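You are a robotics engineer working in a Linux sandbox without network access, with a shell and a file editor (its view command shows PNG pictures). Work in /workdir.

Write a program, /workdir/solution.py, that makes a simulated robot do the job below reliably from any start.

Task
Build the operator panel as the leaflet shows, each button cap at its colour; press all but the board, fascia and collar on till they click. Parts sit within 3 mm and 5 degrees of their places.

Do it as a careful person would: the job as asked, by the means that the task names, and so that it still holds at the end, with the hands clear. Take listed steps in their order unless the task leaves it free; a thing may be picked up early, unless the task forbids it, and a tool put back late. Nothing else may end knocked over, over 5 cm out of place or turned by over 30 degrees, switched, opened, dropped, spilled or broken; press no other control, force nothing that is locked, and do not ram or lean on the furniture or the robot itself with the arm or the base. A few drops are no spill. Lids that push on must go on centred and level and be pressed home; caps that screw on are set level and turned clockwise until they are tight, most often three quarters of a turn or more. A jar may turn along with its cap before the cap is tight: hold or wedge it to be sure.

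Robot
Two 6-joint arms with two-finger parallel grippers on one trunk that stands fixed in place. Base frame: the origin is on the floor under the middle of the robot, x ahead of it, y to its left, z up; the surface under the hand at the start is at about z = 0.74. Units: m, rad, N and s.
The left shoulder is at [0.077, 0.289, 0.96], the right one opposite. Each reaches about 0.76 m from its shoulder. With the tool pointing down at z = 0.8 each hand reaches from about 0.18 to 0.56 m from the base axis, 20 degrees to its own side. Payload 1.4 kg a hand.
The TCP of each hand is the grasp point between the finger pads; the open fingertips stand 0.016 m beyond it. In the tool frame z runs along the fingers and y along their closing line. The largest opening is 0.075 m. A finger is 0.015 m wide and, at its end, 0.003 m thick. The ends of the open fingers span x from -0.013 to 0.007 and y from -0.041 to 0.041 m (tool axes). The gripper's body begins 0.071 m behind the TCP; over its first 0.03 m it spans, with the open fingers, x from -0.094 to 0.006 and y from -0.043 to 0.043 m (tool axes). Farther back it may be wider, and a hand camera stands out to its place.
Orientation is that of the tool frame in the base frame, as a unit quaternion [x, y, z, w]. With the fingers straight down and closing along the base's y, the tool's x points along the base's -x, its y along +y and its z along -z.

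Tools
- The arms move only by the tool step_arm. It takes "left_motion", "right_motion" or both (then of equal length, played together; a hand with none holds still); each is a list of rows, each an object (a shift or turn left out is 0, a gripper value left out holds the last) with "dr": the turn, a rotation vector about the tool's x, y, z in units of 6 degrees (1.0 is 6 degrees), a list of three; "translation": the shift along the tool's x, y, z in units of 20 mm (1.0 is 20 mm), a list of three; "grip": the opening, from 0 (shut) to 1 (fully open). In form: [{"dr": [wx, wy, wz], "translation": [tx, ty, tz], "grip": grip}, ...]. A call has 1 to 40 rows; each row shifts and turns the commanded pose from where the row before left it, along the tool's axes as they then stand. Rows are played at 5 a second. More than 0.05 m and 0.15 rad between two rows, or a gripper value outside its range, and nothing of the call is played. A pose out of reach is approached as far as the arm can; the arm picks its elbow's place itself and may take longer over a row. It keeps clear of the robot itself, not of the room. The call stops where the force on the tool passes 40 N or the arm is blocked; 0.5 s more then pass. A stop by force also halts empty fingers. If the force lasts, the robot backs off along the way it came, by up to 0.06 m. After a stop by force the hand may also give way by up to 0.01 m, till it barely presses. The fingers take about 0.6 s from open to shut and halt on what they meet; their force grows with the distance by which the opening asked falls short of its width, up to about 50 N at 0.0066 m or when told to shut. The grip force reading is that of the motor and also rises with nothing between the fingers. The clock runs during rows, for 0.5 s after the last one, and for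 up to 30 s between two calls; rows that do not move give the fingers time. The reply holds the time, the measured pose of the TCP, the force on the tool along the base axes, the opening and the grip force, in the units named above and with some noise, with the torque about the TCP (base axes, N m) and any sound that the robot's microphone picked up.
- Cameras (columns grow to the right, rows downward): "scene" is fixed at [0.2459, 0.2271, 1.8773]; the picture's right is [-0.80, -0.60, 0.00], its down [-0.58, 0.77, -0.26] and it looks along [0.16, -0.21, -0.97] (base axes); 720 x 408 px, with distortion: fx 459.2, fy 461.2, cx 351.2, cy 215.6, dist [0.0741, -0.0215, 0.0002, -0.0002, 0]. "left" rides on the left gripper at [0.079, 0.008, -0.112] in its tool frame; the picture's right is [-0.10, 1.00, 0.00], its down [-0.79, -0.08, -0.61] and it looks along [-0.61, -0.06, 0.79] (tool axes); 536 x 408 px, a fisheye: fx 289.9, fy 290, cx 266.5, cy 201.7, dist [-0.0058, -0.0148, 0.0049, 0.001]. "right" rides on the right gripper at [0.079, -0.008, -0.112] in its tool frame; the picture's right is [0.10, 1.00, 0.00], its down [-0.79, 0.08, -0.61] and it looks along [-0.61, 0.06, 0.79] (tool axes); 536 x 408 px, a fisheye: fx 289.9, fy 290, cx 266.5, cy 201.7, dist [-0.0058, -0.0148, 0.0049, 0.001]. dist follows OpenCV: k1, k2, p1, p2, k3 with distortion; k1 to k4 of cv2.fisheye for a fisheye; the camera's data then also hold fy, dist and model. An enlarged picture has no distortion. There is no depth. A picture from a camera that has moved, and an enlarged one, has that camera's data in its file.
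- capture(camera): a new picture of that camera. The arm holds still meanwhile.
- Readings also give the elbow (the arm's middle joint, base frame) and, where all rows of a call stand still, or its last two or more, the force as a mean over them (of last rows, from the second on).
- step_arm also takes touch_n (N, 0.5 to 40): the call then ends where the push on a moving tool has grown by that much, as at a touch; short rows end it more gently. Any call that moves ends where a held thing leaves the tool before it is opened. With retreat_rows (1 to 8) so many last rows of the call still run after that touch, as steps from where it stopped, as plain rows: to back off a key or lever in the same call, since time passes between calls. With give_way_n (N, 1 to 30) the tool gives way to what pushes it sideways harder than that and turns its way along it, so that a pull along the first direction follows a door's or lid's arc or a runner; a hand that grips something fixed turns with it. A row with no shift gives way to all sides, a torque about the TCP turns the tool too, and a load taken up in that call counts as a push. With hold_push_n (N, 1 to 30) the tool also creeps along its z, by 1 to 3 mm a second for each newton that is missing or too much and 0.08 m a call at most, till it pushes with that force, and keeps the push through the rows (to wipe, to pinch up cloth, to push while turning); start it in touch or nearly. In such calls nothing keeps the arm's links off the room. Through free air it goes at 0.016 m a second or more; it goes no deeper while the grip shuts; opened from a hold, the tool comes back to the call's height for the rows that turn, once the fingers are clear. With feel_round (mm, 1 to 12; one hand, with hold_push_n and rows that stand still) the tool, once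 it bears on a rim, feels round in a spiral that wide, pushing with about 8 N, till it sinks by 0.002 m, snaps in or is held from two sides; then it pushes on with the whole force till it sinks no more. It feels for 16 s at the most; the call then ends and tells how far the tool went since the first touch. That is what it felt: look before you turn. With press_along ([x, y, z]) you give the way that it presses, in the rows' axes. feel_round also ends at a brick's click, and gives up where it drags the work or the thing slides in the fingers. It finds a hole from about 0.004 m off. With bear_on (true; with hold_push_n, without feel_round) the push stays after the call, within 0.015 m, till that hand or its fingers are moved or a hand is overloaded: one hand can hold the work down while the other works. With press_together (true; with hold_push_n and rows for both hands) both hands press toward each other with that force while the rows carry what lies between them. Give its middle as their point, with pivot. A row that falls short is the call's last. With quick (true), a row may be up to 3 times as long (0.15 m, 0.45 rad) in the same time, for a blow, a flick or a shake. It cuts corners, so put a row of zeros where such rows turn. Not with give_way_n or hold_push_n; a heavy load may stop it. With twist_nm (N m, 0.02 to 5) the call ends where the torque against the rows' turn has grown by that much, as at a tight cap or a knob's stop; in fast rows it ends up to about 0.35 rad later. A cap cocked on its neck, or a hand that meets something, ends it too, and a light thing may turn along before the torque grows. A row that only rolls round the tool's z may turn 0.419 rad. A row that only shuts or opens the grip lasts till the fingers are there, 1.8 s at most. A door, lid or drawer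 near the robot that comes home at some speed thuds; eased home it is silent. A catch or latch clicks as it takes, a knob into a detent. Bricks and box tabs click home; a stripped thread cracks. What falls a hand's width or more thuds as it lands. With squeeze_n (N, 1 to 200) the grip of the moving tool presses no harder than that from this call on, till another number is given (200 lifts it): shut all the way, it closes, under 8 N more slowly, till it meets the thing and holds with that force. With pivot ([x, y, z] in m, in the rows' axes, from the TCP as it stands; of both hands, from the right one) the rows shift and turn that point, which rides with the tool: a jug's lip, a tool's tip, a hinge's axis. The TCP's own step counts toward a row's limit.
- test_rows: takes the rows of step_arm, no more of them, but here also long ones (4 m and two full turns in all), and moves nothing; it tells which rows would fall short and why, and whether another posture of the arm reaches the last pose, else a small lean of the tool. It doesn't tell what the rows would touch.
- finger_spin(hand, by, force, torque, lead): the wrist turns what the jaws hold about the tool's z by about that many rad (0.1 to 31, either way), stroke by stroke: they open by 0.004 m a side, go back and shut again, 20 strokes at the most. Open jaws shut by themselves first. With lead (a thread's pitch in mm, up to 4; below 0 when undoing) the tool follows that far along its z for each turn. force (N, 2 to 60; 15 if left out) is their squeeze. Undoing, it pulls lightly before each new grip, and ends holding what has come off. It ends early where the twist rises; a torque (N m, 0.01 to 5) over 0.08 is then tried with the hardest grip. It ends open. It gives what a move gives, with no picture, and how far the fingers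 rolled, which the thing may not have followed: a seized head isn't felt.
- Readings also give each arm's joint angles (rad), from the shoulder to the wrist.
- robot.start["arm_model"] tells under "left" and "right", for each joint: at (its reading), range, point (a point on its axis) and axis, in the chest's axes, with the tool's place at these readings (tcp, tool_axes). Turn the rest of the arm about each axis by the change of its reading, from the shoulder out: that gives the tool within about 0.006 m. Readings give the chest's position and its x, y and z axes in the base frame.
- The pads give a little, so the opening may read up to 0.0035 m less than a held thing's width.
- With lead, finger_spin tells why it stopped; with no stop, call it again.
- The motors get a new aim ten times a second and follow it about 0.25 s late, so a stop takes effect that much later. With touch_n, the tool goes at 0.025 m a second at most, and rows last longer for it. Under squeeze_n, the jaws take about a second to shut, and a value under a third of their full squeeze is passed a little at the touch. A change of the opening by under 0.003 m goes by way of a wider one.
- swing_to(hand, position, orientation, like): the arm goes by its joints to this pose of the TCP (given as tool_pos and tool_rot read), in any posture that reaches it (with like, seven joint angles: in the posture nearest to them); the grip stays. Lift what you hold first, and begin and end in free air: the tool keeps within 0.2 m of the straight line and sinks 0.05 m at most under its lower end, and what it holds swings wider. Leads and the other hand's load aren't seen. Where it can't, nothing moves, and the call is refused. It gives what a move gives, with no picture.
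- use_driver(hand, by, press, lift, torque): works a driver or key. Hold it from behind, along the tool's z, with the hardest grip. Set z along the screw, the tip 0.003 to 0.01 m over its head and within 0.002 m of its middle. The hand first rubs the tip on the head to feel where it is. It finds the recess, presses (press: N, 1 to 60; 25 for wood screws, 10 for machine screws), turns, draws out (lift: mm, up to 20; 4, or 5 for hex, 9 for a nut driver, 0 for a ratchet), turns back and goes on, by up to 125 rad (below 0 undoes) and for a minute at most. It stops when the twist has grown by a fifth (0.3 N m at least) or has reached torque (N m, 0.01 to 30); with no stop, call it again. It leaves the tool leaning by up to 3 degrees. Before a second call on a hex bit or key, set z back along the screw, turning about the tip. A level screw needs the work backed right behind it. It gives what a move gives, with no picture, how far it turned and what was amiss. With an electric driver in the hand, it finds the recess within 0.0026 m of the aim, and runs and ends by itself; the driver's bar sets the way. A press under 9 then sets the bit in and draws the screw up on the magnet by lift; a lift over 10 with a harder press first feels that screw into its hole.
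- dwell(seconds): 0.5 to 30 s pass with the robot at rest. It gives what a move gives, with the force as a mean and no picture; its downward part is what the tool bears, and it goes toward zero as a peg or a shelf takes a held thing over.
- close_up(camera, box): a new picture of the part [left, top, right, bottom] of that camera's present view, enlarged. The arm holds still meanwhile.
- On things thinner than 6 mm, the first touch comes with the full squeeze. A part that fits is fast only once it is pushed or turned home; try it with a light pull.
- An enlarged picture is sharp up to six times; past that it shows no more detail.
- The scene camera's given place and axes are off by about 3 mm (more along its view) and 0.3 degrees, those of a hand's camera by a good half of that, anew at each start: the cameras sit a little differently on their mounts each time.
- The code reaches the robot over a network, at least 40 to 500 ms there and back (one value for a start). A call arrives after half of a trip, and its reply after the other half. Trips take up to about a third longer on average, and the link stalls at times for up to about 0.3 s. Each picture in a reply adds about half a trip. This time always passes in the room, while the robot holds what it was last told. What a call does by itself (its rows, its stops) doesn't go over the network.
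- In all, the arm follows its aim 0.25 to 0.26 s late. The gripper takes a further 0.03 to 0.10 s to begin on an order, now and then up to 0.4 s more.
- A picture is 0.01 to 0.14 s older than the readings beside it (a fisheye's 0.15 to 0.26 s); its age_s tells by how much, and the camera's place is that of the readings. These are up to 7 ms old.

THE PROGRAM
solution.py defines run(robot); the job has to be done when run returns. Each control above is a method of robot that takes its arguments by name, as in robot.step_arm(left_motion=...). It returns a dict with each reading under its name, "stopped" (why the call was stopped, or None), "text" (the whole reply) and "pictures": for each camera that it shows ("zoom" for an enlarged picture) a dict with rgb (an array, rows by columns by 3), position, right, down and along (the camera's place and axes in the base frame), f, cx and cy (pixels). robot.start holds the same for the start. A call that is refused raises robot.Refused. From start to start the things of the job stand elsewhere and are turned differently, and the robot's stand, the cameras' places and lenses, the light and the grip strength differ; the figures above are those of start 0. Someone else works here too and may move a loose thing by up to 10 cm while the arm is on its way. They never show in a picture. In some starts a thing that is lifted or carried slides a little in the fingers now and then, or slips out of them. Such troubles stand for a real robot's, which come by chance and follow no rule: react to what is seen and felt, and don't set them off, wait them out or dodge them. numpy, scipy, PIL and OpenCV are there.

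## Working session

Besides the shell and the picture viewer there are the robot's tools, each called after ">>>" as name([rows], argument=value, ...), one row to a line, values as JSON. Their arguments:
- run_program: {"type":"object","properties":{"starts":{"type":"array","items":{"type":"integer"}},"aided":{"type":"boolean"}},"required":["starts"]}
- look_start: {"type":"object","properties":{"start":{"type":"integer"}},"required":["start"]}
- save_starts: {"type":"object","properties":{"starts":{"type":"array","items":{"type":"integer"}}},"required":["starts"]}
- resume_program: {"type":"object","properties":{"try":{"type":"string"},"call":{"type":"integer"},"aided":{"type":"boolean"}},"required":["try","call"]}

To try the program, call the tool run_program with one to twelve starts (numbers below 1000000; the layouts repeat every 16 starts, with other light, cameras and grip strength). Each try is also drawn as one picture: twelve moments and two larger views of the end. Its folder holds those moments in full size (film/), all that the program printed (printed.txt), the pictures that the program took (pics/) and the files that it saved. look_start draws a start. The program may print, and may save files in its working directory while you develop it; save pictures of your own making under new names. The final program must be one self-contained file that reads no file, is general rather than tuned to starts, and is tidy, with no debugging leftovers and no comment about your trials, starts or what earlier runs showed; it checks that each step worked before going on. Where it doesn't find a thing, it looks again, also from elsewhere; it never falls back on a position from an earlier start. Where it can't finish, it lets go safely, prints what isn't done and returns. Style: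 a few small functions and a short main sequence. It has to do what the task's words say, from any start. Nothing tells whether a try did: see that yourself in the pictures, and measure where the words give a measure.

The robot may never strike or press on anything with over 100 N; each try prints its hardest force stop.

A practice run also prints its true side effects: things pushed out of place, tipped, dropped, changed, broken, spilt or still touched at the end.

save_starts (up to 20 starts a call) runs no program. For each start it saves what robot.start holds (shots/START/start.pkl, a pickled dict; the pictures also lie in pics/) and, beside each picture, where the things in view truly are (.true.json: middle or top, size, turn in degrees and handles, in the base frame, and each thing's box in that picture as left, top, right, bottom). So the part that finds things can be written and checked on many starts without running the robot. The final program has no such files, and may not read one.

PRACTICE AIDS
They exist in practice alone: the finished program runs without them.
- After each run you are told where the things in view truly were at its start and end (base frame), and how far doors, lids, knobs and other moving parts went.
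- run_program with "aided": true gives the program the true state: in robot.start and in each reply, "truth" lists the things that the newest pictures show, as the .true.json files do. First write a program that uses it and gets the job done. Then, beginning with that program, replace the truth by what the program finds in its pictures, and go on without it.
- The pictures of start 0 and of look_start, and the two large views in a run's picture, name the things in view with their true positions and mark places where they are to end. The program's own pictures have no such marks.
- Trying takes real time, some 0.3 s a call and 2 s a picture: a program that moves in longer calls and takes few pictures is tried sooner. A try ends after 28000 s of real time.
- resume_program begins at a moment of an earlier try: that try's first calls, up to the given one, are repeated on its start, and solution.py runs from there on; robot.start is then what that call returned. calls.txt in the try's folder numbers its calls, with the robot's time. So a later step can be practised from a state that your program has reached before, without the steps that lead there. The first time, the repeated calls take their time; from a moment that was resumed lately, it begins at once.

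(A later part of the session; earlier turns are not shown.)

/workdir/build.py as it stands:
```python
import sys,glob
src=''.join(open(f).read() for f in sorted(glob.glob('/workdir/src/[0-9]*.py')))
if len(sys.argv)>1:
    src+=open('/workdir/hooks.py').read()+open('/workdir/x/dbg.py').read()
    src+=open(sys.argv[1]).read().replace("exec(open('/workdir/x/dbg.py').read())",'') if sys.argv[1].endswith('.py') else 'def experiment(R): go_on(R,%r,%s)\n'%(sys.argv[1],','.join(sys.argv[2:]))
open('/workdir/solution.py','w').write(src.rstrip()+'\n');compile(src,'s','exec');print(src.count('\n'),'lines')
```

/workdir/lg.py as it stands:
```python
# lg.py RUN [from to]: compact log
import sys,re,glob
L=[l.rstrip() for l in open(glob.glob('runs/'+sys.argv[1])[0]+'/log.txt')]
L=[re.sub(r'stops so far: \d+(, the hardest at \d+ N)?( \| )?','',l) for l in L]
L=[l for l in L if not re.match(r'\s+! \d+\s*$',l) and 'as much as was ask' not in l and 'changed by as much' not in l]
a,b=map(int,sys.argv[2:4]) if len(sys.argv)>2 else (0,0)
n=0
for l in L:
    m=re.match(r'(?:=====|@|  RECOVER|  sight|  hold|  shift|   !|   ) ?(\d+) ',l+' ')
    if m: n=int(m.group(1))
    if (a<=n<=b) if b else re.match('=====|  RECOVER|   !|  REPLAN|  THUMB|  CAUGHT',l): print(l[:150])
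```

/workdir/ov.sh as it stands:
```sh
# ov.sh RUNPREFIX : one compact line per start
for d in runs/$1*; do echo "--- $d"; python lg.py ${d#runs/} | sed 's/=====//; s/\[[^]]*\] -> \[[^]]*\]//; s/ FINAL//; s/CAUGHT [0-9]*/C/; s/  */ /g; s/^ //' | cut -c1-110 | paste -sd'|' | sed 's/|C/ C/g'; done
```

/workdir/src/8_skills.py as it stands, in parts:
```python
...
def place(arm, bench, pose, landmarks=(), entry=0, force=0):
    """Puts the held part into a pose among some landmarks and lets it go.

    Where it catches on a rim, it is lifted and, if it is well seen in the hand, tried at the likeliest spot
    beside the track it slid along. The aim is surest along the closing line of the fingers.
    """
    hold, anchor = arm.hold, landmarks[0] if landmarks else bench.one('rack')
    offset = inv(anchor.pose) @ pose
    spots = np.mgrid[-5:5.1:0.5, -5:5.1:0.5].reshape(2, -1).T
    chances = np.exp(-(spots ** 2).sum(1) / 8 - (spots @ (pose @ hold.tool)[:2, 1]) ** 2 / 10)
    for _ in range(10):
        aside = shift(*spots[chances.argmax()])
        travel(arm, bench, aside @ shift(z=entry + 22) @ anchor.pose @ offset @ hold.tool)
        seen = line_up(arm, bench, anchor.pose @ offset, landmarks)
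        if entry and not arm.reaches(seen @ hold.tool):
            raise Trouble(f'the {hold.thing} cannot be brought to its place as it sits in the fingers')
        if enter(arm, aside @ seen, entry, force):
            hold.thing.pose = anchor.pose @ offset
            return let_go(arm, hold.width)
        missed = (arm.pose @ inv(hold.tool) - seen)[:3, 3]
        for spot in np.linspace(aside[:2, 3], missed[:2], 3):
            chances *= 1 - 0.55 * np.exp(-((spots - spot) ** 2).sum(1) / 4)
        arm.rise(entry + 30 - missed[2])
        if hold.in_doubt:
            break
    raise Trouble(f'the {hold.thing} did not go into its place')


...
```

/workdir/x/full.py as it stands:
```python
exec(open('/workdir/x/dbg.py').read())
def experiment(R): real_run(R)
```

```bash
cd /workdir && python - <<'E'
import numpy as np
for s,w in ((0.4,4),(0.45,3),(0.35,4)):
  for slide in ((5,0),(2.5,0),None):
    spots = np.mgrid[-5:5.1:0.5, -5:5.1:0.5].reshape(2, -1).T
    chances = np.exp(-(spots ** 2).sum(1) / 8 - spots[:,1] ** 2 / 10);o=[]
    for _ in range(10):
        a=spots[chances.argmax()];o.append(tuple(a.tolist()))
        for spot in np.linspace(a,slide if slide else a,3): chances *= 1 - s * np.exp(-((spots - spot) ** 2).sum(1) / w)
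    print(s,w,slide,o)
E
```

```text
0.4 4 (5, 0) [(0.0, 0.0), (-1.0, 0.0), (-1.5, 0.0), (0.0, -1.5), (-0.5, 1.5), (-2.5, -0.5), (-2.0, 1.5), (-1.0, -2.0), (-3.5, 0.0), (0.0, 2.5)]
0.4 4 (2.5, 0) [(0.0, 0.0), (-1.5, 0.0), (-2.0, 0.0), (-0.5, -2.0), (-1.0, 2.0), (-3.0, -0.5), (-2.5, 1.5), (-2.0, -2.0), (-3.5, 0.5), (0.5, 3.0)]
0.4 4 None [(0.0, 0.0), (-2.0, 0.0), (2.0, 0.0), (0.0, -2.0), (0.0, 2.0), (3.0, -1.0), (-3.0, 1.0), (2.5, 2.0), (-2.5, -2.0), (-1.5, 2.5)]
0.45 3 (5, 0) [(0.0, 0.0), (-1.0, 0.0), (0.0, -1.5), (0.0, 1.5), (-2.5, 0.0), (-1.5, 1.5), (-1.5, -1.5), (-3.0, 0.0), (-0.5, -2.0), (-0.5, 2.0)]
0.45 3 (2.5, 0) [(0.0, 0.0), (-1.5, 0.0), (-1.0, -1.5), (-1.0, 1.5), (-2.5, 0.0), (-2.5, 1.5), (-2.5, -1.5), (0.5, 2.5), (0.5, -2.5), (-3.5, 0.0)]
0.45 3 None [(0.0, 0.0), (-2.0, 0.0), (2.0, 0.0), (0.0, -2.0), (0.0, 2.0), (2.5, -1.5), (-2.5, 1.5), (-2.5, -1.5), (2.5, 1.5), (-4.0, 0.0)]
0.35 4 (5, 0) [(0.0, 0.0), (-1.0, 0.0), (-1.5, 0.0), (0.0, -1.5), (-0.5, 1.5), (-2.5, 0.0), (-1.5, -1.5), (-1.5, 1.5), (-3.0, -0.5), (0.0, 2.0)]
0.35 4 (2.5, 0) [(0.0, 0.0), (-1.0, 0.0), (-2.0, 0.0), (-1.0, -1.5), (-1.5, 1.5), (-3.0, 0.0), (-2.5, -1.5), (0.0, 2.5), (-2.5, 1.5), (0.0, -2.5)]
0.35 4 None [(0.0, 0.0), (-2.0, 0.0), (2.0, 0.0), (0.0, -2.0), (0.0, 2.0), (-3.0, -1.0), (3.0, 1.0), (2.0, -2.0), (-2.0, 2.0), (-1.5, -2.0)]
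```

```bash
cd /workdir && sed -i 's/chances \*= 1 - 0.55 \* np.exp/chances *= 1 - 0.4 * np.exp/' src/8_skills.py && grep -n "chances" src/8_skills.py && python build.py x/full.py && cp -r src old/src_ctx10b
```

```text
297:    chances = np.exp(-(spots ** 2).sum(1) / 8 - (spots @ (pose @ hold.tool)[:2, 1]) ** 2 / 10)
299:        aside = shift(*spots[chances.argmax()])
309:            chances *= 1 - 0.4 * np.exp(-((spots - spot) ** 2).sum(1) / 4)
2059 lines
```

>>> run_program(starts=[129,130,132,134,135,136,137,141])

```text
start 129: the program ran to its end; ended at 1058 s after 693 calls; force stops 0; side effects: none; picture: runs/040_start129/film.png
truly, at the start (base frame, m): green circuit board middle [0.522, 0.459, 0.767], turned -92.0 degrees; black fascia middle [0.473, -0.215, 0.747], turned -89.0 degrees; yellow collar middle [0.246, -0.122, 0.744], turned 31.0 degrees; orange relay middle [0.422, 0.5, 0.749], turned -80.0 degrees; orange relay middle [0.558, 0.231, 0.749], turned -174.0 degrees; blue screen middle [0.363, 0.333, 0.747], turned -137.0 degrees; grey push rivet middle [0.209, 0.51, 0.753], turned 63.0 degrees; grey push rivet middle [0.305, 0.05, 0.753], turned -36.0 degrees; grey push rivet middle [0.295, 0.28, 0.753], turned 141.0 degrees; grey push rivet middle [0.22, -0.046, 0.753], turned 40.0 degrees; white glass window middle [0.234, 0.363, 0.747], turned 23.0 degrees; green button cap middle [0.345, -0.123, 0.748], turned -157.0 degrees; blue button cap middle [0.268, -0.301, 0.748], turned 11.0 degrees; white button cap middle [0.224, 0.011, 0.748], turned 4.0 degrees; orange button cap middle [0.304, -0.106, 0.748], turned 117.0 degrees; yellow button cap middle [0.347, -0.308, 0.748], turned 36.0 degrees
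truly, at the end (base frame, m): green circuit board middle [0.415, 0.15, 0.779], turned -90.0 degrees; black fascia middle [0.415, 0.15, 0.781], turned -90.0 degrees; yellow collar middle [0.433, 0.075, 0.792], turned 76.0 degrees; orange relay middle [0.396, 0.198, 0.768], turned -89.0 degrees; orange relay middle [0.396, 0.106, 0.768], turned 90.0 degrees; blue screen middle [0.437, 0.162, 0.77], turned 90.0 degrees; grey push rivet middle [0.478, 0.042, 0.786], turned -23.0 degrees; grey push rivet middle [0.352, 0.042, 0.786], turned -30.0 degrees; grey push rivet middle [0.478, 0.258, 0.786], turned 141.0 degrees; grey push rivet middle [0.352, 0.258, 0.786], turned 75.0 degrees; white glass window middle [0.437, 0.162, 0.79], turned -90.0 degrees; green button cap middle [0.368, 0.22, 0.797], turned -113.0 degrees; blue button cap middle [0.368, 0.192, 0.797], turned 27.0 degrees; white button cap middle [0.368, 0.164, 0.797], turned 23.0 degrees; orange button cap middle [0.368, 0.136, 0.797], turned 148.0 degrees; yellow button cap middle [0.368, 0.108, 0.797], turned 102.0 degrees
the window is not where it was; looking again
The panel is built.
calls 693 real 2028 wait 1919

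start 130: the program ran to its end; ended at 970 s after 599 calls; force stops 0; side effects: none; picture: runs/040_start130/film.png
truly, at the start (base frame, m): green circuit board middle [0.676, 0.383, 0.767], turned -85.0 degrees; black fascia middle [0.633, -0.215, 0.747], turned -85.0 degrees; yellow collar middle [0.356, -0.143, 0.744], turned 174.0 degrees; orange relay middle [0.705, 0.183, 0.749], turned 35.0 degrees; orange relay middle [0.384, 0.199, 0.749], turned 119.0 degrees; blue screen middle [0.417, 0.421, 0.747], turned -179.0 degrees; grey push rivet middle [0.459, -0.08, 0.753], turned -63.0 degrees; grey push rivet middle [0.431, -0.181, 0.753], turned 128.0 degrees; grey push rivet middle [0.69, 0.022, 0.753], turned -2.0 degrees; grey push rivet middle [0.568, 0.229, 0.753], turned 88.0 degrees; white glass window middle [0.49, 0.307, 0.747], turned 35.0 degrees; green button cap middle [0.473, -0.306, 0.748], turned -100.0 degrees; blue button cap middle [0.571, -0.442, 0.748], turned 93.0 degrees; white button cap middle [0.416, -0.066, 0.748], turned 96.0 degrees; orange button cap middle [0.382, -0.213, 0.748], turned 32.0 degrees; yellow button cap middle [0.43, -0.281, 0.748], turned -92.0 degrees
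truly, at the end (base frame, m): green circuit board middle [0.565, 0.049, 0.779], turned -90.0 degrees; black fascia middle [0.565, 0.049, 0.781], turned -90.0 degrees; yellow collar middle [0.356, -0.143, 0.744], turned 174.0 degrees; orange relay middle [0.546, 0.005, 0.768], turned 90.0 degrees; orange relay middle [0.546, 0.097, 0.768], turned 90.0 degrees; blue screen middle [0.587, 0.061, 0.77], turned 90.0 degrees; grey push rivet middle [0.459, -0.08, 0.753], turned -63.0 degrees; grey push rivet middle [0.431, -0.181, 0.753], turned 128.0 degrees; grey push rivet middle [0.445, 0.029, 0.747], turned 156.0 degrees; grey push rivet middle [0.568, 0.229, 0.753], turned 88.0 degrees; white glass window middle [0.49, 0.307, 0.747], turned 35.0 degrees; green button cap middle [0.473, -0.306, 0.748], turned -100.0 degrees; blue button cap middle [0.571, -0.442, 0.748], turned 93.0 degrees; white button cap middle [0.416, -0.066, 0.748], turned 96.0 degrees; orange button cap middle [0.382, -0.213, 0.748], turned 32.0 degrees; yellow button cap middle [0.43, -0.281, 0.748], turned -92.0 degrees
the rivet has slipped out of the fingers; looking again
the left arm was stopped in row 1 (left hand): the held thing left the tool; the commanded pose is now the measured one; looking again
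the rivet cannot be stood up again; looking again
the rivet cannot be stood up again; looking again
the rivet cannot be stood up again; looking again
the rivet cannot be stood up again; looking again
the rivet cannot be stood up again; looking again
the rivet cannot be stood up again; looking again
the rivet cannot be stood up again; looking again
Stopped: the rivet cannot be stood up again
Not fitted: rivet, rivet, rivet, rivet, window, cap, cap, cap, cap, cap, cap, knob, knob, collar, mushroom
calls 599 real 1686 wait 1547

start 132: the program ran to its end; ended at 1377 s after 772 calls; force stops 0; side effects: none; picture: runs/040_start132/film.png
truly, at the start (base frame, m): green circuit board middle [0.47, 0.375, 0.767], turned -90.0 degrees; black fascia middle [0.488, -0.203, 0.747], turned -94.0 degrees; yellow collar middle [0.258, -0.283, 0.744], turned 17.0 degrees; orange relay middle [0.255, 0.406, 0.749], turned 163.0 degrees; orange relay middle [0.574, 0.392, 0.749], turned 119.0 degrees; blue screen middle [0.32, 0.468, 0.747], turned 49.0 degrees; grey push rivet middle [0.22, 0.341, 0.753], turned 147.0 degrees; grey push rivet middle [0.283, 0.205, 0.753], turned -176.0 degrees; grey push rivet middle [0.37, 0.271, 0.753], turned -28.0 degrees; grey push rivet middle [0.291, 0.117, 0.753], turned 32.0 degrees; white glass window middle [0.286, 0.3, 0.747], turned -68.0 degrees; green button cap middle [0.365, -0.095, 0.748], turned -112.0 degrees; blue button cap middle [0.282, -0.382, 0.748], turned 15.0 degrees; white button cap middle [0.284, -0.017, 0.748], turned -47.0 degrees; orange button cap middle [0.37, -0.139, 0.748], turned -69.0 degrees; yellow button cap middle [0.333, -0.186, 0.748], turned 163.0 degrees
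truly, at the end (base frame, m): green circuit board middle [0.415, 0.099, 0.779], turned -90.0 degrees; black fascia middle [0.416, 0.099, 0.781], turned -90.0 degrees; yellow collar middle [0.432, 0.024, 0.792], turned 0.0 degrees; orange relay middle [0.396, 0.147, 0.767], turned 90.0 degrees; blue screen middle [0.437, 0.111, 0.77], turned -90.0 degrees; grey push rivet middle [0.352, 0.207, 0.786], turned 66.0 degrees; grey push rivet middle [0.352, -0.009, 0.786], turned 158.0 degrees; grey push rivet middle [0.478, 0.207, 0.786], turned -36.0 degrees; grey push rivet middle [0.478, -0.009, 0.786], turned 6.0 degrees; white glass window middle [0.438, 0.111, 0.79], turned -90.0 degrees; green button cap middle [0.368, 0.029, 0.797], turned -99.0 degrees; blue button cap middle [0.368, 0.141, 0.797], turned 136.0 degrees; white button cap middle [0.368, 0.113, 0.797], turned -49.0 degrees; orange button cap middle [0.368, 0.085, 0.797], turned -54.0 degrees; yellow button cap middle [0.368, 0.057, 0.797], turned -151.0 degrees; green button cap middle [0.369, 0.169, 0.797], turned 102.0 degrees
the rivet is not where it was; looking again
The panel is built.
calls 772 real 2458 wait 2339

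start 134: the program ran to its end; ended at 1538 s after 869 calls; force stops 0; side effects: none; picture: runs/040_start134/film.png
truly, at the start (base frame, m): green circuit board middle [0.659, 0.342, 0.767], turned -178.0 degrees; black fascia middle [0.643, -0.315, 0.747], turned -100.0 degrees; yellow collar middle [0.359, -0.383, 0.744], turned 103.0 degrees; orange relay middle [0.378, 0.229, 0.749], turned 98.0 degrees; orange relay middle [0.46, 0.022, 0.749], turned -121.0 degrees; blue screen middle [0.473, 0.379, 0.747], turned 47.0 degrees; grey push rivet middle [0.519, 0.145, 0.753], turned 42.0 degrees; grey push rivet middle [0.574, 0.201, 0.753], turned -3.0 degrees; grey push rivet middle [0.44, 0.222, 0.753], turned 69.0 degrees; grey push rivet middle [0.714, 0.023, 0.753], turned 127.0 degrees; white glass window middle [0.443, 0.167, 0.747], turned 175.0 degrees; green button cap middle [0.442, -0.209, 0.748], turned -177.0 degrees; blue button cap middle [0.518, -0.359, 0.748], turned 163.0 degrees; white button cap middle [0.518, -0.18, 0.748], turned 132.0 degrees; orange button cap middle [0.517, -0.269, 0.748], turned 30.0 degrees; yellow button cap middle [0.461, -0.414, 0.748], turned -8.0 degrees
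truly, at the end (base frame, m): green circuit board middle [0.566, 0.0, 0.779], turned -90.0 degrees; black fascia middle [0.565, 0.0, 0.781], turned -90.0 degrees; yellow collar middle [0.585, -0.075, 0.792], turned 140.0 degrees; orange relay middle [0.546, 0.048, 0.768], turned 90.0 degrees; blue screen middle [0.588, 0.012, 0.77], turned -90.0 degrees; grey push rivet middle [0.628, 0.108, 0.786], turned 46.0 degrees; grey push rivet middle [0.502, 0.107, 0.786], turned -20.0 degrees; grey push rivet middle [0.629, -0.108, 0.786], turned 28.0 degrees; grey push rivet middle [0.503, -0.109, 0.786], turned 97.0 degrees; white glass window middle [0.587, 0.012, 0.79], turned 90.0 degrees; green button cap middle [0.518, 0.07, 0.797], turned -131.0 degrees; blue button cap middle [0.518, 0.042, 0.797], turned -147.0 degrees; white button cap middle [0.519, 0.014, 0.797], turned 175.0 degrees; orange button cap middle [0.519, -0.014, 0.797], turned 65.0 degrees; yellow button cap middle [0.519, -0.042, 0.797], turned 59.0 degrees; green button cap middle [0.519, -0.07, 0.797], turned 89.0 degrees
the board is not where it was; looking again
The panel is built.
calls 869 real 2616 wait 2492

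start 135: the program ran to its end; ended at 1463 s after 948 calls; force stops 0; side effects: none; picture: runs/040_start135/film.png
truly, at the start (base frame, m): green circuit board middle [0.592, 0.388, 0.767], turned 98.0 degrees; black fascia middle [0.651, -0.253, 0.747], turned -70.0 degrees; yellow collar middle [0.378, -0.435, 0.744], turned -61.0 degrees; orange relay middle [0.388, 0.201, 0.749], turned -155.0 degrees; orange relay middle [0.413, 0.106, 0.749], turned -148.0 degrees; blue screen middle [0.66, 0.134, 0.747], turned -99.0 degrees; grey push rivet middle [0.408, 0.398, 0.753], turned -38.0 degrees; grey push rivet middle [0.378, -0.203, 0.753], turned -159.0 degrees; grey push rivet middle [0.472, 0.214, 0.753], turned -121.0 degrees; grey push rivet middle [0.4, -0.263, 0.753], turned 159.0 degrees; white glass window middle [0.393, 0.257, 0.747], turned 175.0 degrees; green button cap middle [0.417, -0.365, 0.748], turned 60.0 degrees; blue button cap middle [0.349, -0.305, 0.748], turned -175.0 degrees; white button cap middle [0.384, -0.082, 0.748], turned -29.0 degrees; orange button cap middle [0.365, -0.162, 0.748], turned -1.0 degrees; yellow button cap middle [0.413, -0.227, 0.748], turned -86.0 degrees
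truly, at the end (base frame, m): green circuit board middle [0.515, 0.051, 0.779], turned -90.0 degrees; black fascia middle [0.514, 0.05, 0.781], turned -90.0 degrees; yellow collar middle [0.532, -0.024, 0.792], turned -7.0 degrees; orange relay middle [0.495, 0.099, 0.768], turned -90.0 degrees; orange relay middle [0.496, 0.007, 0.768], turned -90.0 degrees; blue screen middle [0.537, 0.063, 0.77], turned -90.0 degrees; grey push rivet middle [0.452, 0.158, 0.786], turned -80.0 degrees; grey push rivet middle [0.451, -0.058, 0.786], turned -150.0 degrees; grey push rivet middle [0.578, 0.158, 0.786], turned -118.0 degrees; grey push rivet middle [0.577, -0.058, 0.786], turned -165.0 degrees; white glass window middle [0.536, 0.062, 0.79], turned 90.0 degrees; green button cap middle [0.468, -0.019, 0.797], turned 139.0 degrees; blue button cap middle [0.467, 0.093, 0.797], turned -71.0 degrees; white button cap middle [0.468, 0.065, 0.797], turned -6.0 degrees; orange button cap middle [0.468, 0.037, 0.797], turned 30.0 degrees; yellow button cap middle [0.468, 0.009, 0.797], turned -41.0 degrees
the board does not sit in its place; looking again
the right arm was stopped in row 16 (right hand): the held thing left the tool; the commanded pose is now the measured one; looking again
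The panel is built.
calls 948 real 2718 wait 2600

start 136: the program ran to its end; ended at 1610 s after 813 calls; force stops 0; side effects: none; picture: runs/040_start136/film.png
truly, at the start (base frame, m): green circuit board middle [0.513, 0.364, 0.767], turned -105.0 degrees; black fascia middle [0.491, -0.269, 0.747], turned -111.0 degrees; yellow collar middle [0.312, -0.177, 0.744], turned 31.0 degrees; orange relay middle [0.35, 0.417, 0.749], turned -89.0 degrees; orange relay middle [0.378, 0.467, 0.749], turned 134.0 degrees; blue screen middle [0.245, 0.463, 0.747], turned 38.0 degrees; grey push rivet middle [0.247, 0.269, 0.753], turned 40.0 degrees; grey push rivet middle [0.237, -0.147, 0.753], turned 103.0 degrees; grey push rivet middle [0.311, 0.092, 0.753], turned 159.0 degrees; grey push rivet middle [0.425, -0.08, 0.753], turned -134.0 degrees; white glass window middle [0.344, 0.313, 0.747], turned 29.0 degrees; green button cap middle [0.339, -0.269, 0.748], turned -174.0 degrees; blue button cap middle [0.213, -0.364, 0.748], turned 6.0 degrees; white button cap middle [0.349, -0.069, 0.748], turned -163.0 degrees; orange button cap middle [0.234, -0.21, 0.748], turned -77.0 degrees; yellow button cap middle [0.275, -0.292, 0.748], turned -84.0 degrees
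truly, at the end (base frame, m): green circuit board middle [0.415, 0.101, 0.779], turned -90.0 degrees; black fascia middle [0.415, 0.1, 0.781], turned -90.0 degrees; yellow collar middle [0.433, 0.026, 0.792], turned 46.0 degrees; orange relay middle [0.396, 0.149, 0.768], turned -91.0 degrees; orange relay middle [0.396, 0.057, 0.768], turned 90.0 degrees; blue screen middle [0.437, 0.113, 0.77], turned -90.0 degrees; grey push rivet middle [0.352, 0.208, 0.786], turned 68.0 degrees; grey push rivet middle [0.352, -0.008, 0.786], turned 106.0 degrees; grey push rivet middle [0.478, -0.008, 0.786], turned 133.0 degrees; grey push rivet middle [0.478, 0.208, 0.786], turned 150.0 degrees; white glass window middle [0.437, 0.112, 0.79], turned -90.0 degrees; green button cap middle [0.368, 0.03, 0.797], turned -129.0 degrees; blue button cap middle [0.368, 0.142, 0.797], turned 162.0 degrees; white button cap middle [0.368, 0.114, 0.797], turned -135.0 degrees; orange button cap middle [0.368, 0.086, 0.797], turned -72.0 degrees; yellow button cap middle [0.368, 0.058, 0.797], turned -40.0 degrees
the rivet is not where it was; looking again
the rivet did not go into its place; looking again
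The panel is built.
calls 813 real 2861 wait 2716

start 137: the program ran to its end; ended at 1516 s after 801 calls; force stops 0; side effects: none; picture: runs/040_start137/film.png
truly, at the start (base frame, m): green circuit board middle [0.656, 0.435, 0.767], turned -16.0 degrees; black fascia middle [0.575, -0.276, 0.747], turned -92.0 degrees; yellow collar middle [0.356, -0.241, 0.744], turned -127.0 degrees; orange relay middle [0.507, 0.216, 0.749], turned -152.0 degrees; orange relay middle [0.472, 0.305, 0.749], turned -109.0 degrees; blue screen middle [0.379, 0.158, 0.747], turned -179.0 degrees; grey push rivet middle [0.407, 0.276, 0.753], turned -140.0 degrees; grey push rivet middle [0.411, 0.232, 0.753], turned 36.0 degrees; grey push rivet middle [0.544, 0.299, 0.753], turned 95.0 degrees; grey push rivet middle [0.514, -0.115, 0.753], turned 173.0 degrees; white glass window middle [0.47, 0.404, 0.747], turned 109.0 degrees; green button cap middle [0.46, -0.197, 0.748], turned -126.0 degrees; blue button cap middle [0.415, -0.365, 0.748], turned 123.0 degrees; white button cap middle [0.422, -0.099, 0.748], turned -74.0 degrees; orange button cap middle [0.421, -0.263, 0.748], turned 34.0 degrees; yellow button cap middle [0.406, -0.328, 0.748], turned 94.0 degrees
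truly, at the end (base frame, m): green circuit board middle [0.515, 0.049, 0.779], turned -90.0 degrees; black fascia middle [0.515, 0.05, 0.781], turned -90.0 degrees; yellow collar middle [0.532, -0.026, 0.792], turned -119.0 degrees; orange relay middle [0.496, 0.097, 0.768], turned -90.0 degrees; orange relay middle [0.496, 0.005, 0.768], turned -90.0 degrees; blue screen middle [0.537, 0.061, 0.77], turned -90.0 degrees; grey push rivet middle [0.578, 0.158, 0.786], turned -150.0 degrees; grey push rivet middle [0.452, -0.058, 0.786], turned 3.0 degrees; grey push rivet middle [0.578, -0.058, 0.786], turned 172.0 degrees; white glass window middle [0.537, 0.062, 0.79], turned 90.0 degrees; green button cap middle [0.468, -0.021, 0.797], turned -105.0 degrees; blue button cap middle [0.468, 0.091, 0.797], turned -166.0 degrees; white button cap middle [0.468, 0.063, 0.797], turned -47.0 degrees; orange button cap middle [0.468, 0.035, 0.797], turned 85.0 degrees; yellow button cap middle [0.468, 0.007, 0.797], turned 147.0 degrees; green button cap middle [0.468, 0.119, 0.797], turned -176.0 degrees
The panel is built.
calls 801 real 2702 wait 2598

start 141: the program ran to its end; ended at 1564 s after 1008 calls; force stops 0; side effects: none; picture: runs/040_start141/film.png
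truly, at the start (base frame, m): green circuit board middle [0.741, 0.467, 0.767], turned -60.0 degrees; black fascia middle [0.688, -0.14, 0.747], turned 74.0 degrees; yellow collar middle [0.417, 0.167, 0.744], turned -162.0 degrees; orange relay middle [0.52, 0.364, 0.749], turned -72.0 degrees; orange relay middle [0.466, 0.517, 0.749], turned -82.0 degrees; blue screen middle [0.512, 0.434, 0.747], turned 89.0 degrees; grey push rivet middle [0.477, 0.273, 0.753], turned 111.0 degrees; grey push rivet middle [0.416, -0.061, 0.753], turned -84.0 degrees; grey push rivet middle [0.577, 0.346, 0.753], turned -159.0 degrees; grey push rivet middle [0.461, 0.022, 0.753], turned 162.0 degrees; white glass window middle [0.426, 0.388, 0.747], turned 102.0 degrees; green button cap middle [0.546, -0.271, 0.748], turned 108.0 degrees; blue button cap middle [0.437, -0.314, 0.748], turned -35.0 degrees; white button cap middle [0.505, -0.02, 0.748], turned 103.0 degrees; orange button cap middle [0.526, -0.149, 0.748], turned 108.0 degrees; yellow button cap middle [0.45, -0.14, 0.748], turned -87.0 degrees
truly, at the end (base frame, m): green circuit board middle [0.616, 0.149, 0.779], turned -90.0 degrees; black fascia middle [0.616, 0.149, 0.781], turned -90.0 degrees; yellow collar middle [0.633, 0.074, 0.792], turned -151.0 degrees; orange relay middle [0.597, 0.105, 0.768], turned -90.0 degrees; orange relay middle [0.597, 0.197, 0.768], turned -90.0 degrees; blue screen middle [0.638, 0.161, 0.77], turned 90.0 degrees; grey push rivet middle [0.679, 0.258, 0.786], turned 112.0 degrees; grey push rivet middle [0.553, 0.258, 0.786], turned -37.0 degrees; grey push rivet middle [0.552, 0.042, 0.786], turned 166.0 degrees; grey push rivet middle [0.678, 0.042, 0.786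], turned 178.0 degrees; white glass window middle [0.638, 0.161, 0.79], turned -90.0 degrees; green button cap middle [0.569, 0.079, 0.797], turned 139.0 degrees; blue button cap middle [0.569, 0.191, 0.797], turned -40.0 degrees; white button cap middle [0.569, 0.163, 0.797], turned 82.0 degrees; orange button cap middle [0.569, 0.135, 0.797], turned 151.0 degrees; yellow button cap middle [0.569, 0.107, 0.797], turned -112.0 degrees
the right arm was stopped in row 9 (right hand): the held thing left the tool; the commanded pose is now the measured one; looking again
the right arm was stopped in row 4 (right hand): the held thing left the tool; the commanded pose is now the measured one; looking again
the left arm was stopped in row 10 (left hand): the held thing left the tool; the commanded pose is now the measured one; looking again
The panel is built.
calls 1008 real 3162 wait 3025
```

```bash
cd /workdir && python build.py && bash ov.sh 040 | cut -c1-1100
```

```text
1947 lines
--- runs/040_start129
138 board l p10 w34 |172 screen l p5 w32 |195 relay l p10 w22 |223 relay l p10 w18 |251 fascia l p45 w70 |281 rivet l p10 w14 |307 rivet l p10 w14 |332 rivet l p10 w14 |357 rivet l p5 w14 |382 window l p5 w48 |RECOVER 392 the window is not where it was|396 window l p-10 w48 |425 orange cap l p10 w18 |452 green cap l p10 w18 |477 green cap r p10 w18 |503 yellow cap r p15 w18 |529 white cap l p15 w18 |556 blue cap l p40 w18 |580 knob l p10 w22 |607 knob l p10 w22 |633 collar l p10 w44 |665 mushroom r p15 w36 
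--- runs/040_start130
133 relay l p50 w18 aside|REPLAN|137 rivet l p50 w14 aside|RECOVER 149 the rivet has slipped out of the fingers|! 151 stopped in row 1 (left hand): the held thing left the tool; the commanded pose is now the measured one|RECOVER 151 the left arm was stopped in row 1 (left hand): the held thing left the tool; the commanded pose is|185 board l p25 w34 |222 screen l p45 w32 |247 relay l p15 w22 |274 relay l p50 w22 aside SKEW|299 relay l p25 w22  C|339 knob r p10 w22 aside|366 fascia r p35 w70 aside|393 fascia l p45 w70 aside|449 fascia l p20 w70 |RECOVER 482 the rivet cannot be stood up again|RECOVER 486 the rivet cannot be stood up again|RECOVER 489 the rivet cannot be stood up again AFRESH|RECOVER 542 the rivet cannot be stood up again|RECOVER 545 the rivet cannot be stood up again AFRESH|RECOVER 595 the rivet cannot be stood up again
--- runs/040_start132
136 board l p10 w34 |169 screen l p5 w32 |194 relay l p20 w22 |223 relay l p5 w22 |251 fascia r p35 w35 |284 rivet l p10 w14 |310 rivet l p10 w14 |335 rivet r p15 w14 |360 rivet l p0 w14 |RECOVER 365 the rivet is not where it was|369 rivet l p5 w14 aside tipped 1 -> p5 tilt 90|397 rivet l p50 w14 aside tipped 1 -> p-40 tilt 0|428 rivet l p10 w14 |452 window l p0 w48  C|492 green cap r p10 w18 |519 orange cap r p10 w18 |544 green cap l p10 w18 |571 white cap r p15 w18 |597 yellow cap r p15 w18 |623 blue cap r p20 w18 |647 knob l p5 w22 |673 knob r p35 w22  C|712 collar r p10 w44 |744 mushroom r p10 w36 
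--- runs/040_start134
137 rivet l p55 w14 aside|165 board l p10 w15 aside|191 board l p10 w34 |227 screen l p10 w32 aside|252 screen l p50 w32  C|291 relay l p20 w22 |318 relay l p30 w22 |347 fascia r p40 w70 aside|375 fascia r p50 w70 |410 rivet l p10 w14 |436 rivet r p10 w14 |462 rivet l p30 w14 |491 rivet r p40 w14 |518 window l p50 w48 |554 green cap r p15 w18 |RECOVER 570 the board is not where it was|587 orange cap r p20 w18 |612 yellow cap r p15 w18 |638 blue cap r p25 w18 |662 green cap r p15 w18 |691 white cap r p25 w18 |717 green cap r p30 w18 |744 knob l p25 w22 |772 knob l p15 w22  C|811 collar r p25 w44 |843 mushroom r p25 w36 
--- runs/040_start135
139 screen l p35 w72 aside|165 board l p35 w15 |RECOVER 199 the board does not sit in its place|203 board l p10 w34 |238 screen l p20 w32 |262 relay l p5 w22 |290 relay r p25 w18 |320 mushroom r p20 w36 aside|347 knob r p20 w22 aside|372 yellow cap r p10 w18 aside|400 rivet r p10 w14 aside|428 fascia r p30 w70 aside|455 fascia l p45 w35 |490 rivet r p10 w14 |514 rivet l p10 w14 |540 rivet l p20 w14 |566 rivet r p25 w14 |594 window l p25 w48 |644 yellow cap l p10 w18 |670 white cap l p10 w18 |698 green cap l p10 w18 |723 green cap r p15 w18 |750 orange cap r p20 w18 |775 blue cap r p25 w18 |! 790 heard: thud | stopped in row 16 (right hand): the held thing left the tool; the commanded pose is now th|RECOVER 790 the right arm was stopped in row 16 (right hand): the held thing left the tool; the commanded pose|798 blue cap r p30 w18 |823 knob l p20 w22 |849 knob l p45 w22  C|887 collar r p20 w44 |919 mushroom r p25 w36 
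--- runs/040_start136
141 board l p10 w34 |176 screen l p-5 w32 |201 relay l p10 w22 |227 relay l p15 w22 |254 fascia r p35 w35 |289 rivet l p10 w14 |RECOVER 294 the rivet is not where it was|300 rivet r p25 w14 aside tipped 1 -> p25 tilt 90|327 mushroom l p10 w36 aside|352 rivet l p50 w14 aside tipped 1 -> p-40 tilt 0 C|RECOVER 380 the rivet did not go into its place|395 rivet l p10 w14 |419 rivet r p10 w14 |REPLAN|423 rivet r p10 w14 |446 rivet r p15 w14 |471 rivet l p0 w14 |496 window l p5 w48 |533 green cap r p10 w18 |REPLAN|537 green cap r p10 w18 |562 white cap l p10 w18 |588 yellow cap r p5 w18 |617 green cap l p20 w18 |642 orange cap r p10 w18 |REPLAN|646 orange cap r p10 w18 |671 blue cap r p40 w18 |700 knob r p30 w22 |727 knob r p40 w22 |753 collar r p10 w44 |784 mushroom l p10 w36 
--- runs/040_start137
139 board l p20 w34 |175 screen l p15 w72 |202 relay l p15 w22 |231 relay l p5 w22 |257 fascia r p20 w70 aside|284 fascia r p50 w70 |319 rivet l p10 w14 |346 rivet l p15 w14 |373 rivet l p20 w14 |397 rivet r p25 w14  C|436 window l p20 w48  C C C|520 white cap l p15 w18 |544 green cap r p10 w18 |570 yellow cap r p15 w18 |595 orange cap r p20 w18 |620 blue cap r p25 w18 |645 green cap r p30 w18 |672 knob l p15 w22 |697 knob r p40 w22 |723 collar r p20 w44 |755 mushroom l p25 w36  C
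--- runs/040_start141
134 board l p40 w34  C|182 screen l p30 w72 |209 relay l p20 w22 |236 relay l p25 w22 |264 orange cap r p15 w18 aside|293 knob r p15 w22 aside|319 fascia r p45 w35 aside|! 337 stopped in row 9 (right hand): the held thing left the tool; the commanded pose is now the measured one|RECOVER 337 the right arm was stopped in row 9 (right hand): the held thing left the tool; the commanded pose |347 fascia r p35 w35 aside|! 361 stopped in row 4 (right hand): the held thing left the tool; the commanded pose is now the measured one|RECOVER 361 the right arm was stopped in row 4 (right hand): the held thing left the tool; the commanded pose |371 fascia r p45 w35 aside|397 fascia l p50 w35 aside|430 fascia l p25 w70 |464 rivet l p10 w14 |490 rivet l p20 w14 |515 rivet l p35 w14 |541 rivet l p50 w14 |568 window l p20 w48 |THUMB|611 green cap l p15 w18 |637 orange cap l p20 w18 |662 white cap l p20 w18 |! 693 stopped in row 11 (left hand): the arm was blocked; the commanded pose is now the measured one C C|721 yellow cap l p30 w18 |! 737 heard: thud | stopped in row 10 (left hand): the held thing 
```

```bash
cd /workdir && awk '/=====.*rivet/{f=1} f{print}' runs/040_start130/log.txt | cut -c1-150 | head -90
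```

```text
===== 137 rivet l p50 w14 [704.  13.] -> [424.  98.] aside
  sight 140 q1.00 st0.40 0.3 3.6 -0.6 0.0
    143 lower x3  : -0.6 -1.1 0.4 Fz 1.4 
  sight 143 hidden st0.32 -0.0 0.0 0.0 -0.0
    146 lower x3  : -0.9 -0.0 0.2 Fz 0.6 
  picked w12.2 -1.2 -0.1 -0.1
  RECOVER 149 the rivet has slipped out of the fingers 
   ! 151 stopped in row 1 (left hand): the held thing left the tool; the commanded pose is now the measured one
  RECOVER 151 the left arm was stopped in row 1 (left hand): the held thing left the tool; the commanded pose is now the measured one 
@185 
===== 185 board l p25 w34 [672. 373.] -> [576.  36.] FINAL
  sight 189 q0.92 st0.61 1.3 1.8 -0.1 -0.1
    193 lower x4  : -4.3 -2.1 -6.6 Fz -0.4 
  sight 195 q0.91 st0.53 0.3 0.1 0.2 -0.0
    202 lower x7  : -0.1 0.0 -0.8 Fz -0.4 
  picked w32.9 0.5 0.7 0.3
  hold 208 q0.91 0.6 -0.1 0.1 0.0 0.5 -0.2
  shift 208 q0.98 joint 0.98 -0.7 0.6 0.1 refine -0.0 0.0 0.0
    211 lower x2  : 0.3 0.2 28.6 -0.1 0.0 0.1 Fz -1.1 
    218 lower x7  : -0.0 -0.3 -0.7 0.0 0.1 -0.2 Fz 6.8 
  shift 222 q0.99 joint 0.95 -0.0 -0.0 0.0 refine -0.0 -0.0 -0.0
  inspect 222 q0.90 0.0 0.1 0.3 -0.2 0.1 -0.0
@222 
===== 222 screen l p45 w32 [412. 399.] -> [597.  49.] FINAL
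  sight 225 q0.89 st0.48 -1.1 1.7 -1.2 0.2
    230 lower x5  : 1.2 0.5 0.6 Fz 0.2 
  sight 232 q0.94 st0.35 -0.4 -1.5 -0.2 -0.1
    235 lower x3  : 0.1 0.2 0.7 Fz 1.0 
  picked w31.0 -3.2 0.5 -0.6
  hold 240 q0.88 -0.6 0.1 -0.8 0.2 -0.5 -0.1
  shift 240 q0.74 joint 0.78 3.2 -2.2 -0.3 refine 0.0 -0.1 0.0
    243 lower x2  : -0.6 -0.3 8.7 0.1 0.5 0.1 Fz -0.1 
    245 lower x2  : -1.2 -0.0 0.8 -0.0 -0.2 0.1 Fz 0.4 SNAP
@247 
===== 247 relay l p15 w22 [385. 175.] -> [558.  81.] FINAL
  sight 250 q1.00 st0.80 2.0 -2.1 -1.6 -0.0
    254 lower x4  : 0.6 -0.0 -0.9 Fz -1.0 
  sight 256 q0.88 st0.75 1.2 -0.5 0.1 0.2
    259 lower x3  : 0.9 -0.8 0.8 Fz 0.0 
  picked w21.1 -1.5 -0.6 -0.2
  hold 264 q0.91 -1.0 0.1 0.5 -0.1 1.7 0.2
  shift 264 q0.84 joint 0.80 -2.8 -0.1 -0.3 refine 0.2 -0.1 0.1
    266 lower x1  : 0.1 -0.2 11.5 -0.2 -0.1 -0.3 Fz -0.2 
    271 lower x5  : -0.0 -0.4 4.1 0.1 -0.2 -0.0 Fz 3.3 
    272 press x1 12.0 : 0.3 -0.2 -1.1 0.1 -0.1 -0.1 Fz 3.9 SNAP
@274 
===== 274 relay l p50 w22 [717. 172.] -> [440. 156.] aside SKEW
  sight 277 q1.00 st0.53 -1.4 3.6 -0.9 0.1
  sight 280 q0.95 st0.38 -0.2 2.3 0.1 1.1
    284 lower x4  : -1.8 0.2 -1.5 Fz 1.2 
  sight 286 q0.95 st0.24 -1.2 -2.0 -0.5 -1.2
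    288 lower x2  : 0.9 -1.0 1.5 Fz 0.9 
  picked w21.1 -2.7 0.2 -0.4
  hold 293 q0.97 -1.4 -0.0 1.0 -0.1 3.7 0.1
    296 lower x2  : 0.1 1.0 2.3 0.4 -0.2 0.2 Fz 1.3 
    297 lower x1  : -0.0 -1.2 -2.0 -0.1 -0.4 -0.2 Fz 0.9 
===== 299 relay l p25 w22 [440. 156.] -> [558. -11.] FINAL
  sight 302 q0.98 st0.72 0.0 4.8 -1.8 1.3
    307 lower x5  : -0.7 -0.3 -0.2 Fz -0.4 
  sight 309 q1.00 st0.63 0.9 -0.4 0.3 -0.2
    312 lower x3  : -1.4 0.3 -0.3 Fz -0.4 
  picked w21.3 1.3 -0.1 0.1
  hold 317 q1.00 1.5 0.1 1.7 -0.1 1.7 0.1
  shift 317 q0.87 joint 0.89 0.6 -0.0 -0.1 refine 0.1 0.0 0.1
    319 lower x1  : 0.5 -0.0 9.5 -0.1 -0.2 0.0 Fz -0.1 
    321 lower x2  : 2.7 -0.3 8.3 -0.1 -0.7 0.1 Fz 2.7 
    322 press x1 4.0 : 2.8 -1.0 7.9 -0.2 -0.7 -0.1 Fz 3.8 
  CAUGHT 322
  hold 327 q0.98 -0.2 0.0 0.3 -0.0 0.2 0.1
  shift 327 q0.87 joint 0.89 0.3 0.3 0.0 refine 0.1 0.0 0.1
    330 lower x2  : -2.0 0.2 7.8 -0.2 0.1 -0.0 Fz 0.1 
    334 lower x4  : -1.2 0.2 5.4 0.2 -0.1 0.1 Fz 3.2 
    335 press x1 4.0 : -0.6 0.4 3.5 0.4 0.0 -0.0 Fz 4.9 
    336 press x1 12.0 : -1.0 0.1 -0.7 0.4 -0.1 -0.0 Fz 2.7 SNAP
@339 
===== 339 knob r p10 w22 [ 502. -245.] -> [368.  36.] aside
  sight 343 q0.95 st0.82 2.0 1.4 -0.2 -0.0
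    347 lower x4  : 0.7 1.4 -0.2 Fz 0.6 
  sight 349 q0.98 st0.78 0.0 0.2 -0.1 -0.0
    352 lower x3  : 0.2 0.6 0.6 Fz 0.6 
  picked w20.7 0.1 0.9 -0.2
  hold 357 q1.00 0.5 0.0 -0.0 -0.0 -0.0 0.0
    360 lower x2  : 0.6 1.8 2.3 0.2 -0.4 0.1 Fz 0.4 
    363 lower x3  : 0.7 0.6 -0.4 0.1 -0.1 -0.0 Fz 6.0 
===== 366 fascia r p35 w70 [ 655. -226.] -> [ 608. -204.] aside
  sight 369 q0.94 st0.61 0.6 -0.2 0.6 -0.1
    374 lower x5  : -0.6 -0.2 -2.4 Fz -0.2 
  sight 376 q0.93 st0.47 -1.0 -0.1 -0.0 0.0
    379 lower x3  : -0.3 0.1 -0.7 Fz 0.2 
  picked w69.2 -0.7 1.1 -0.1
```

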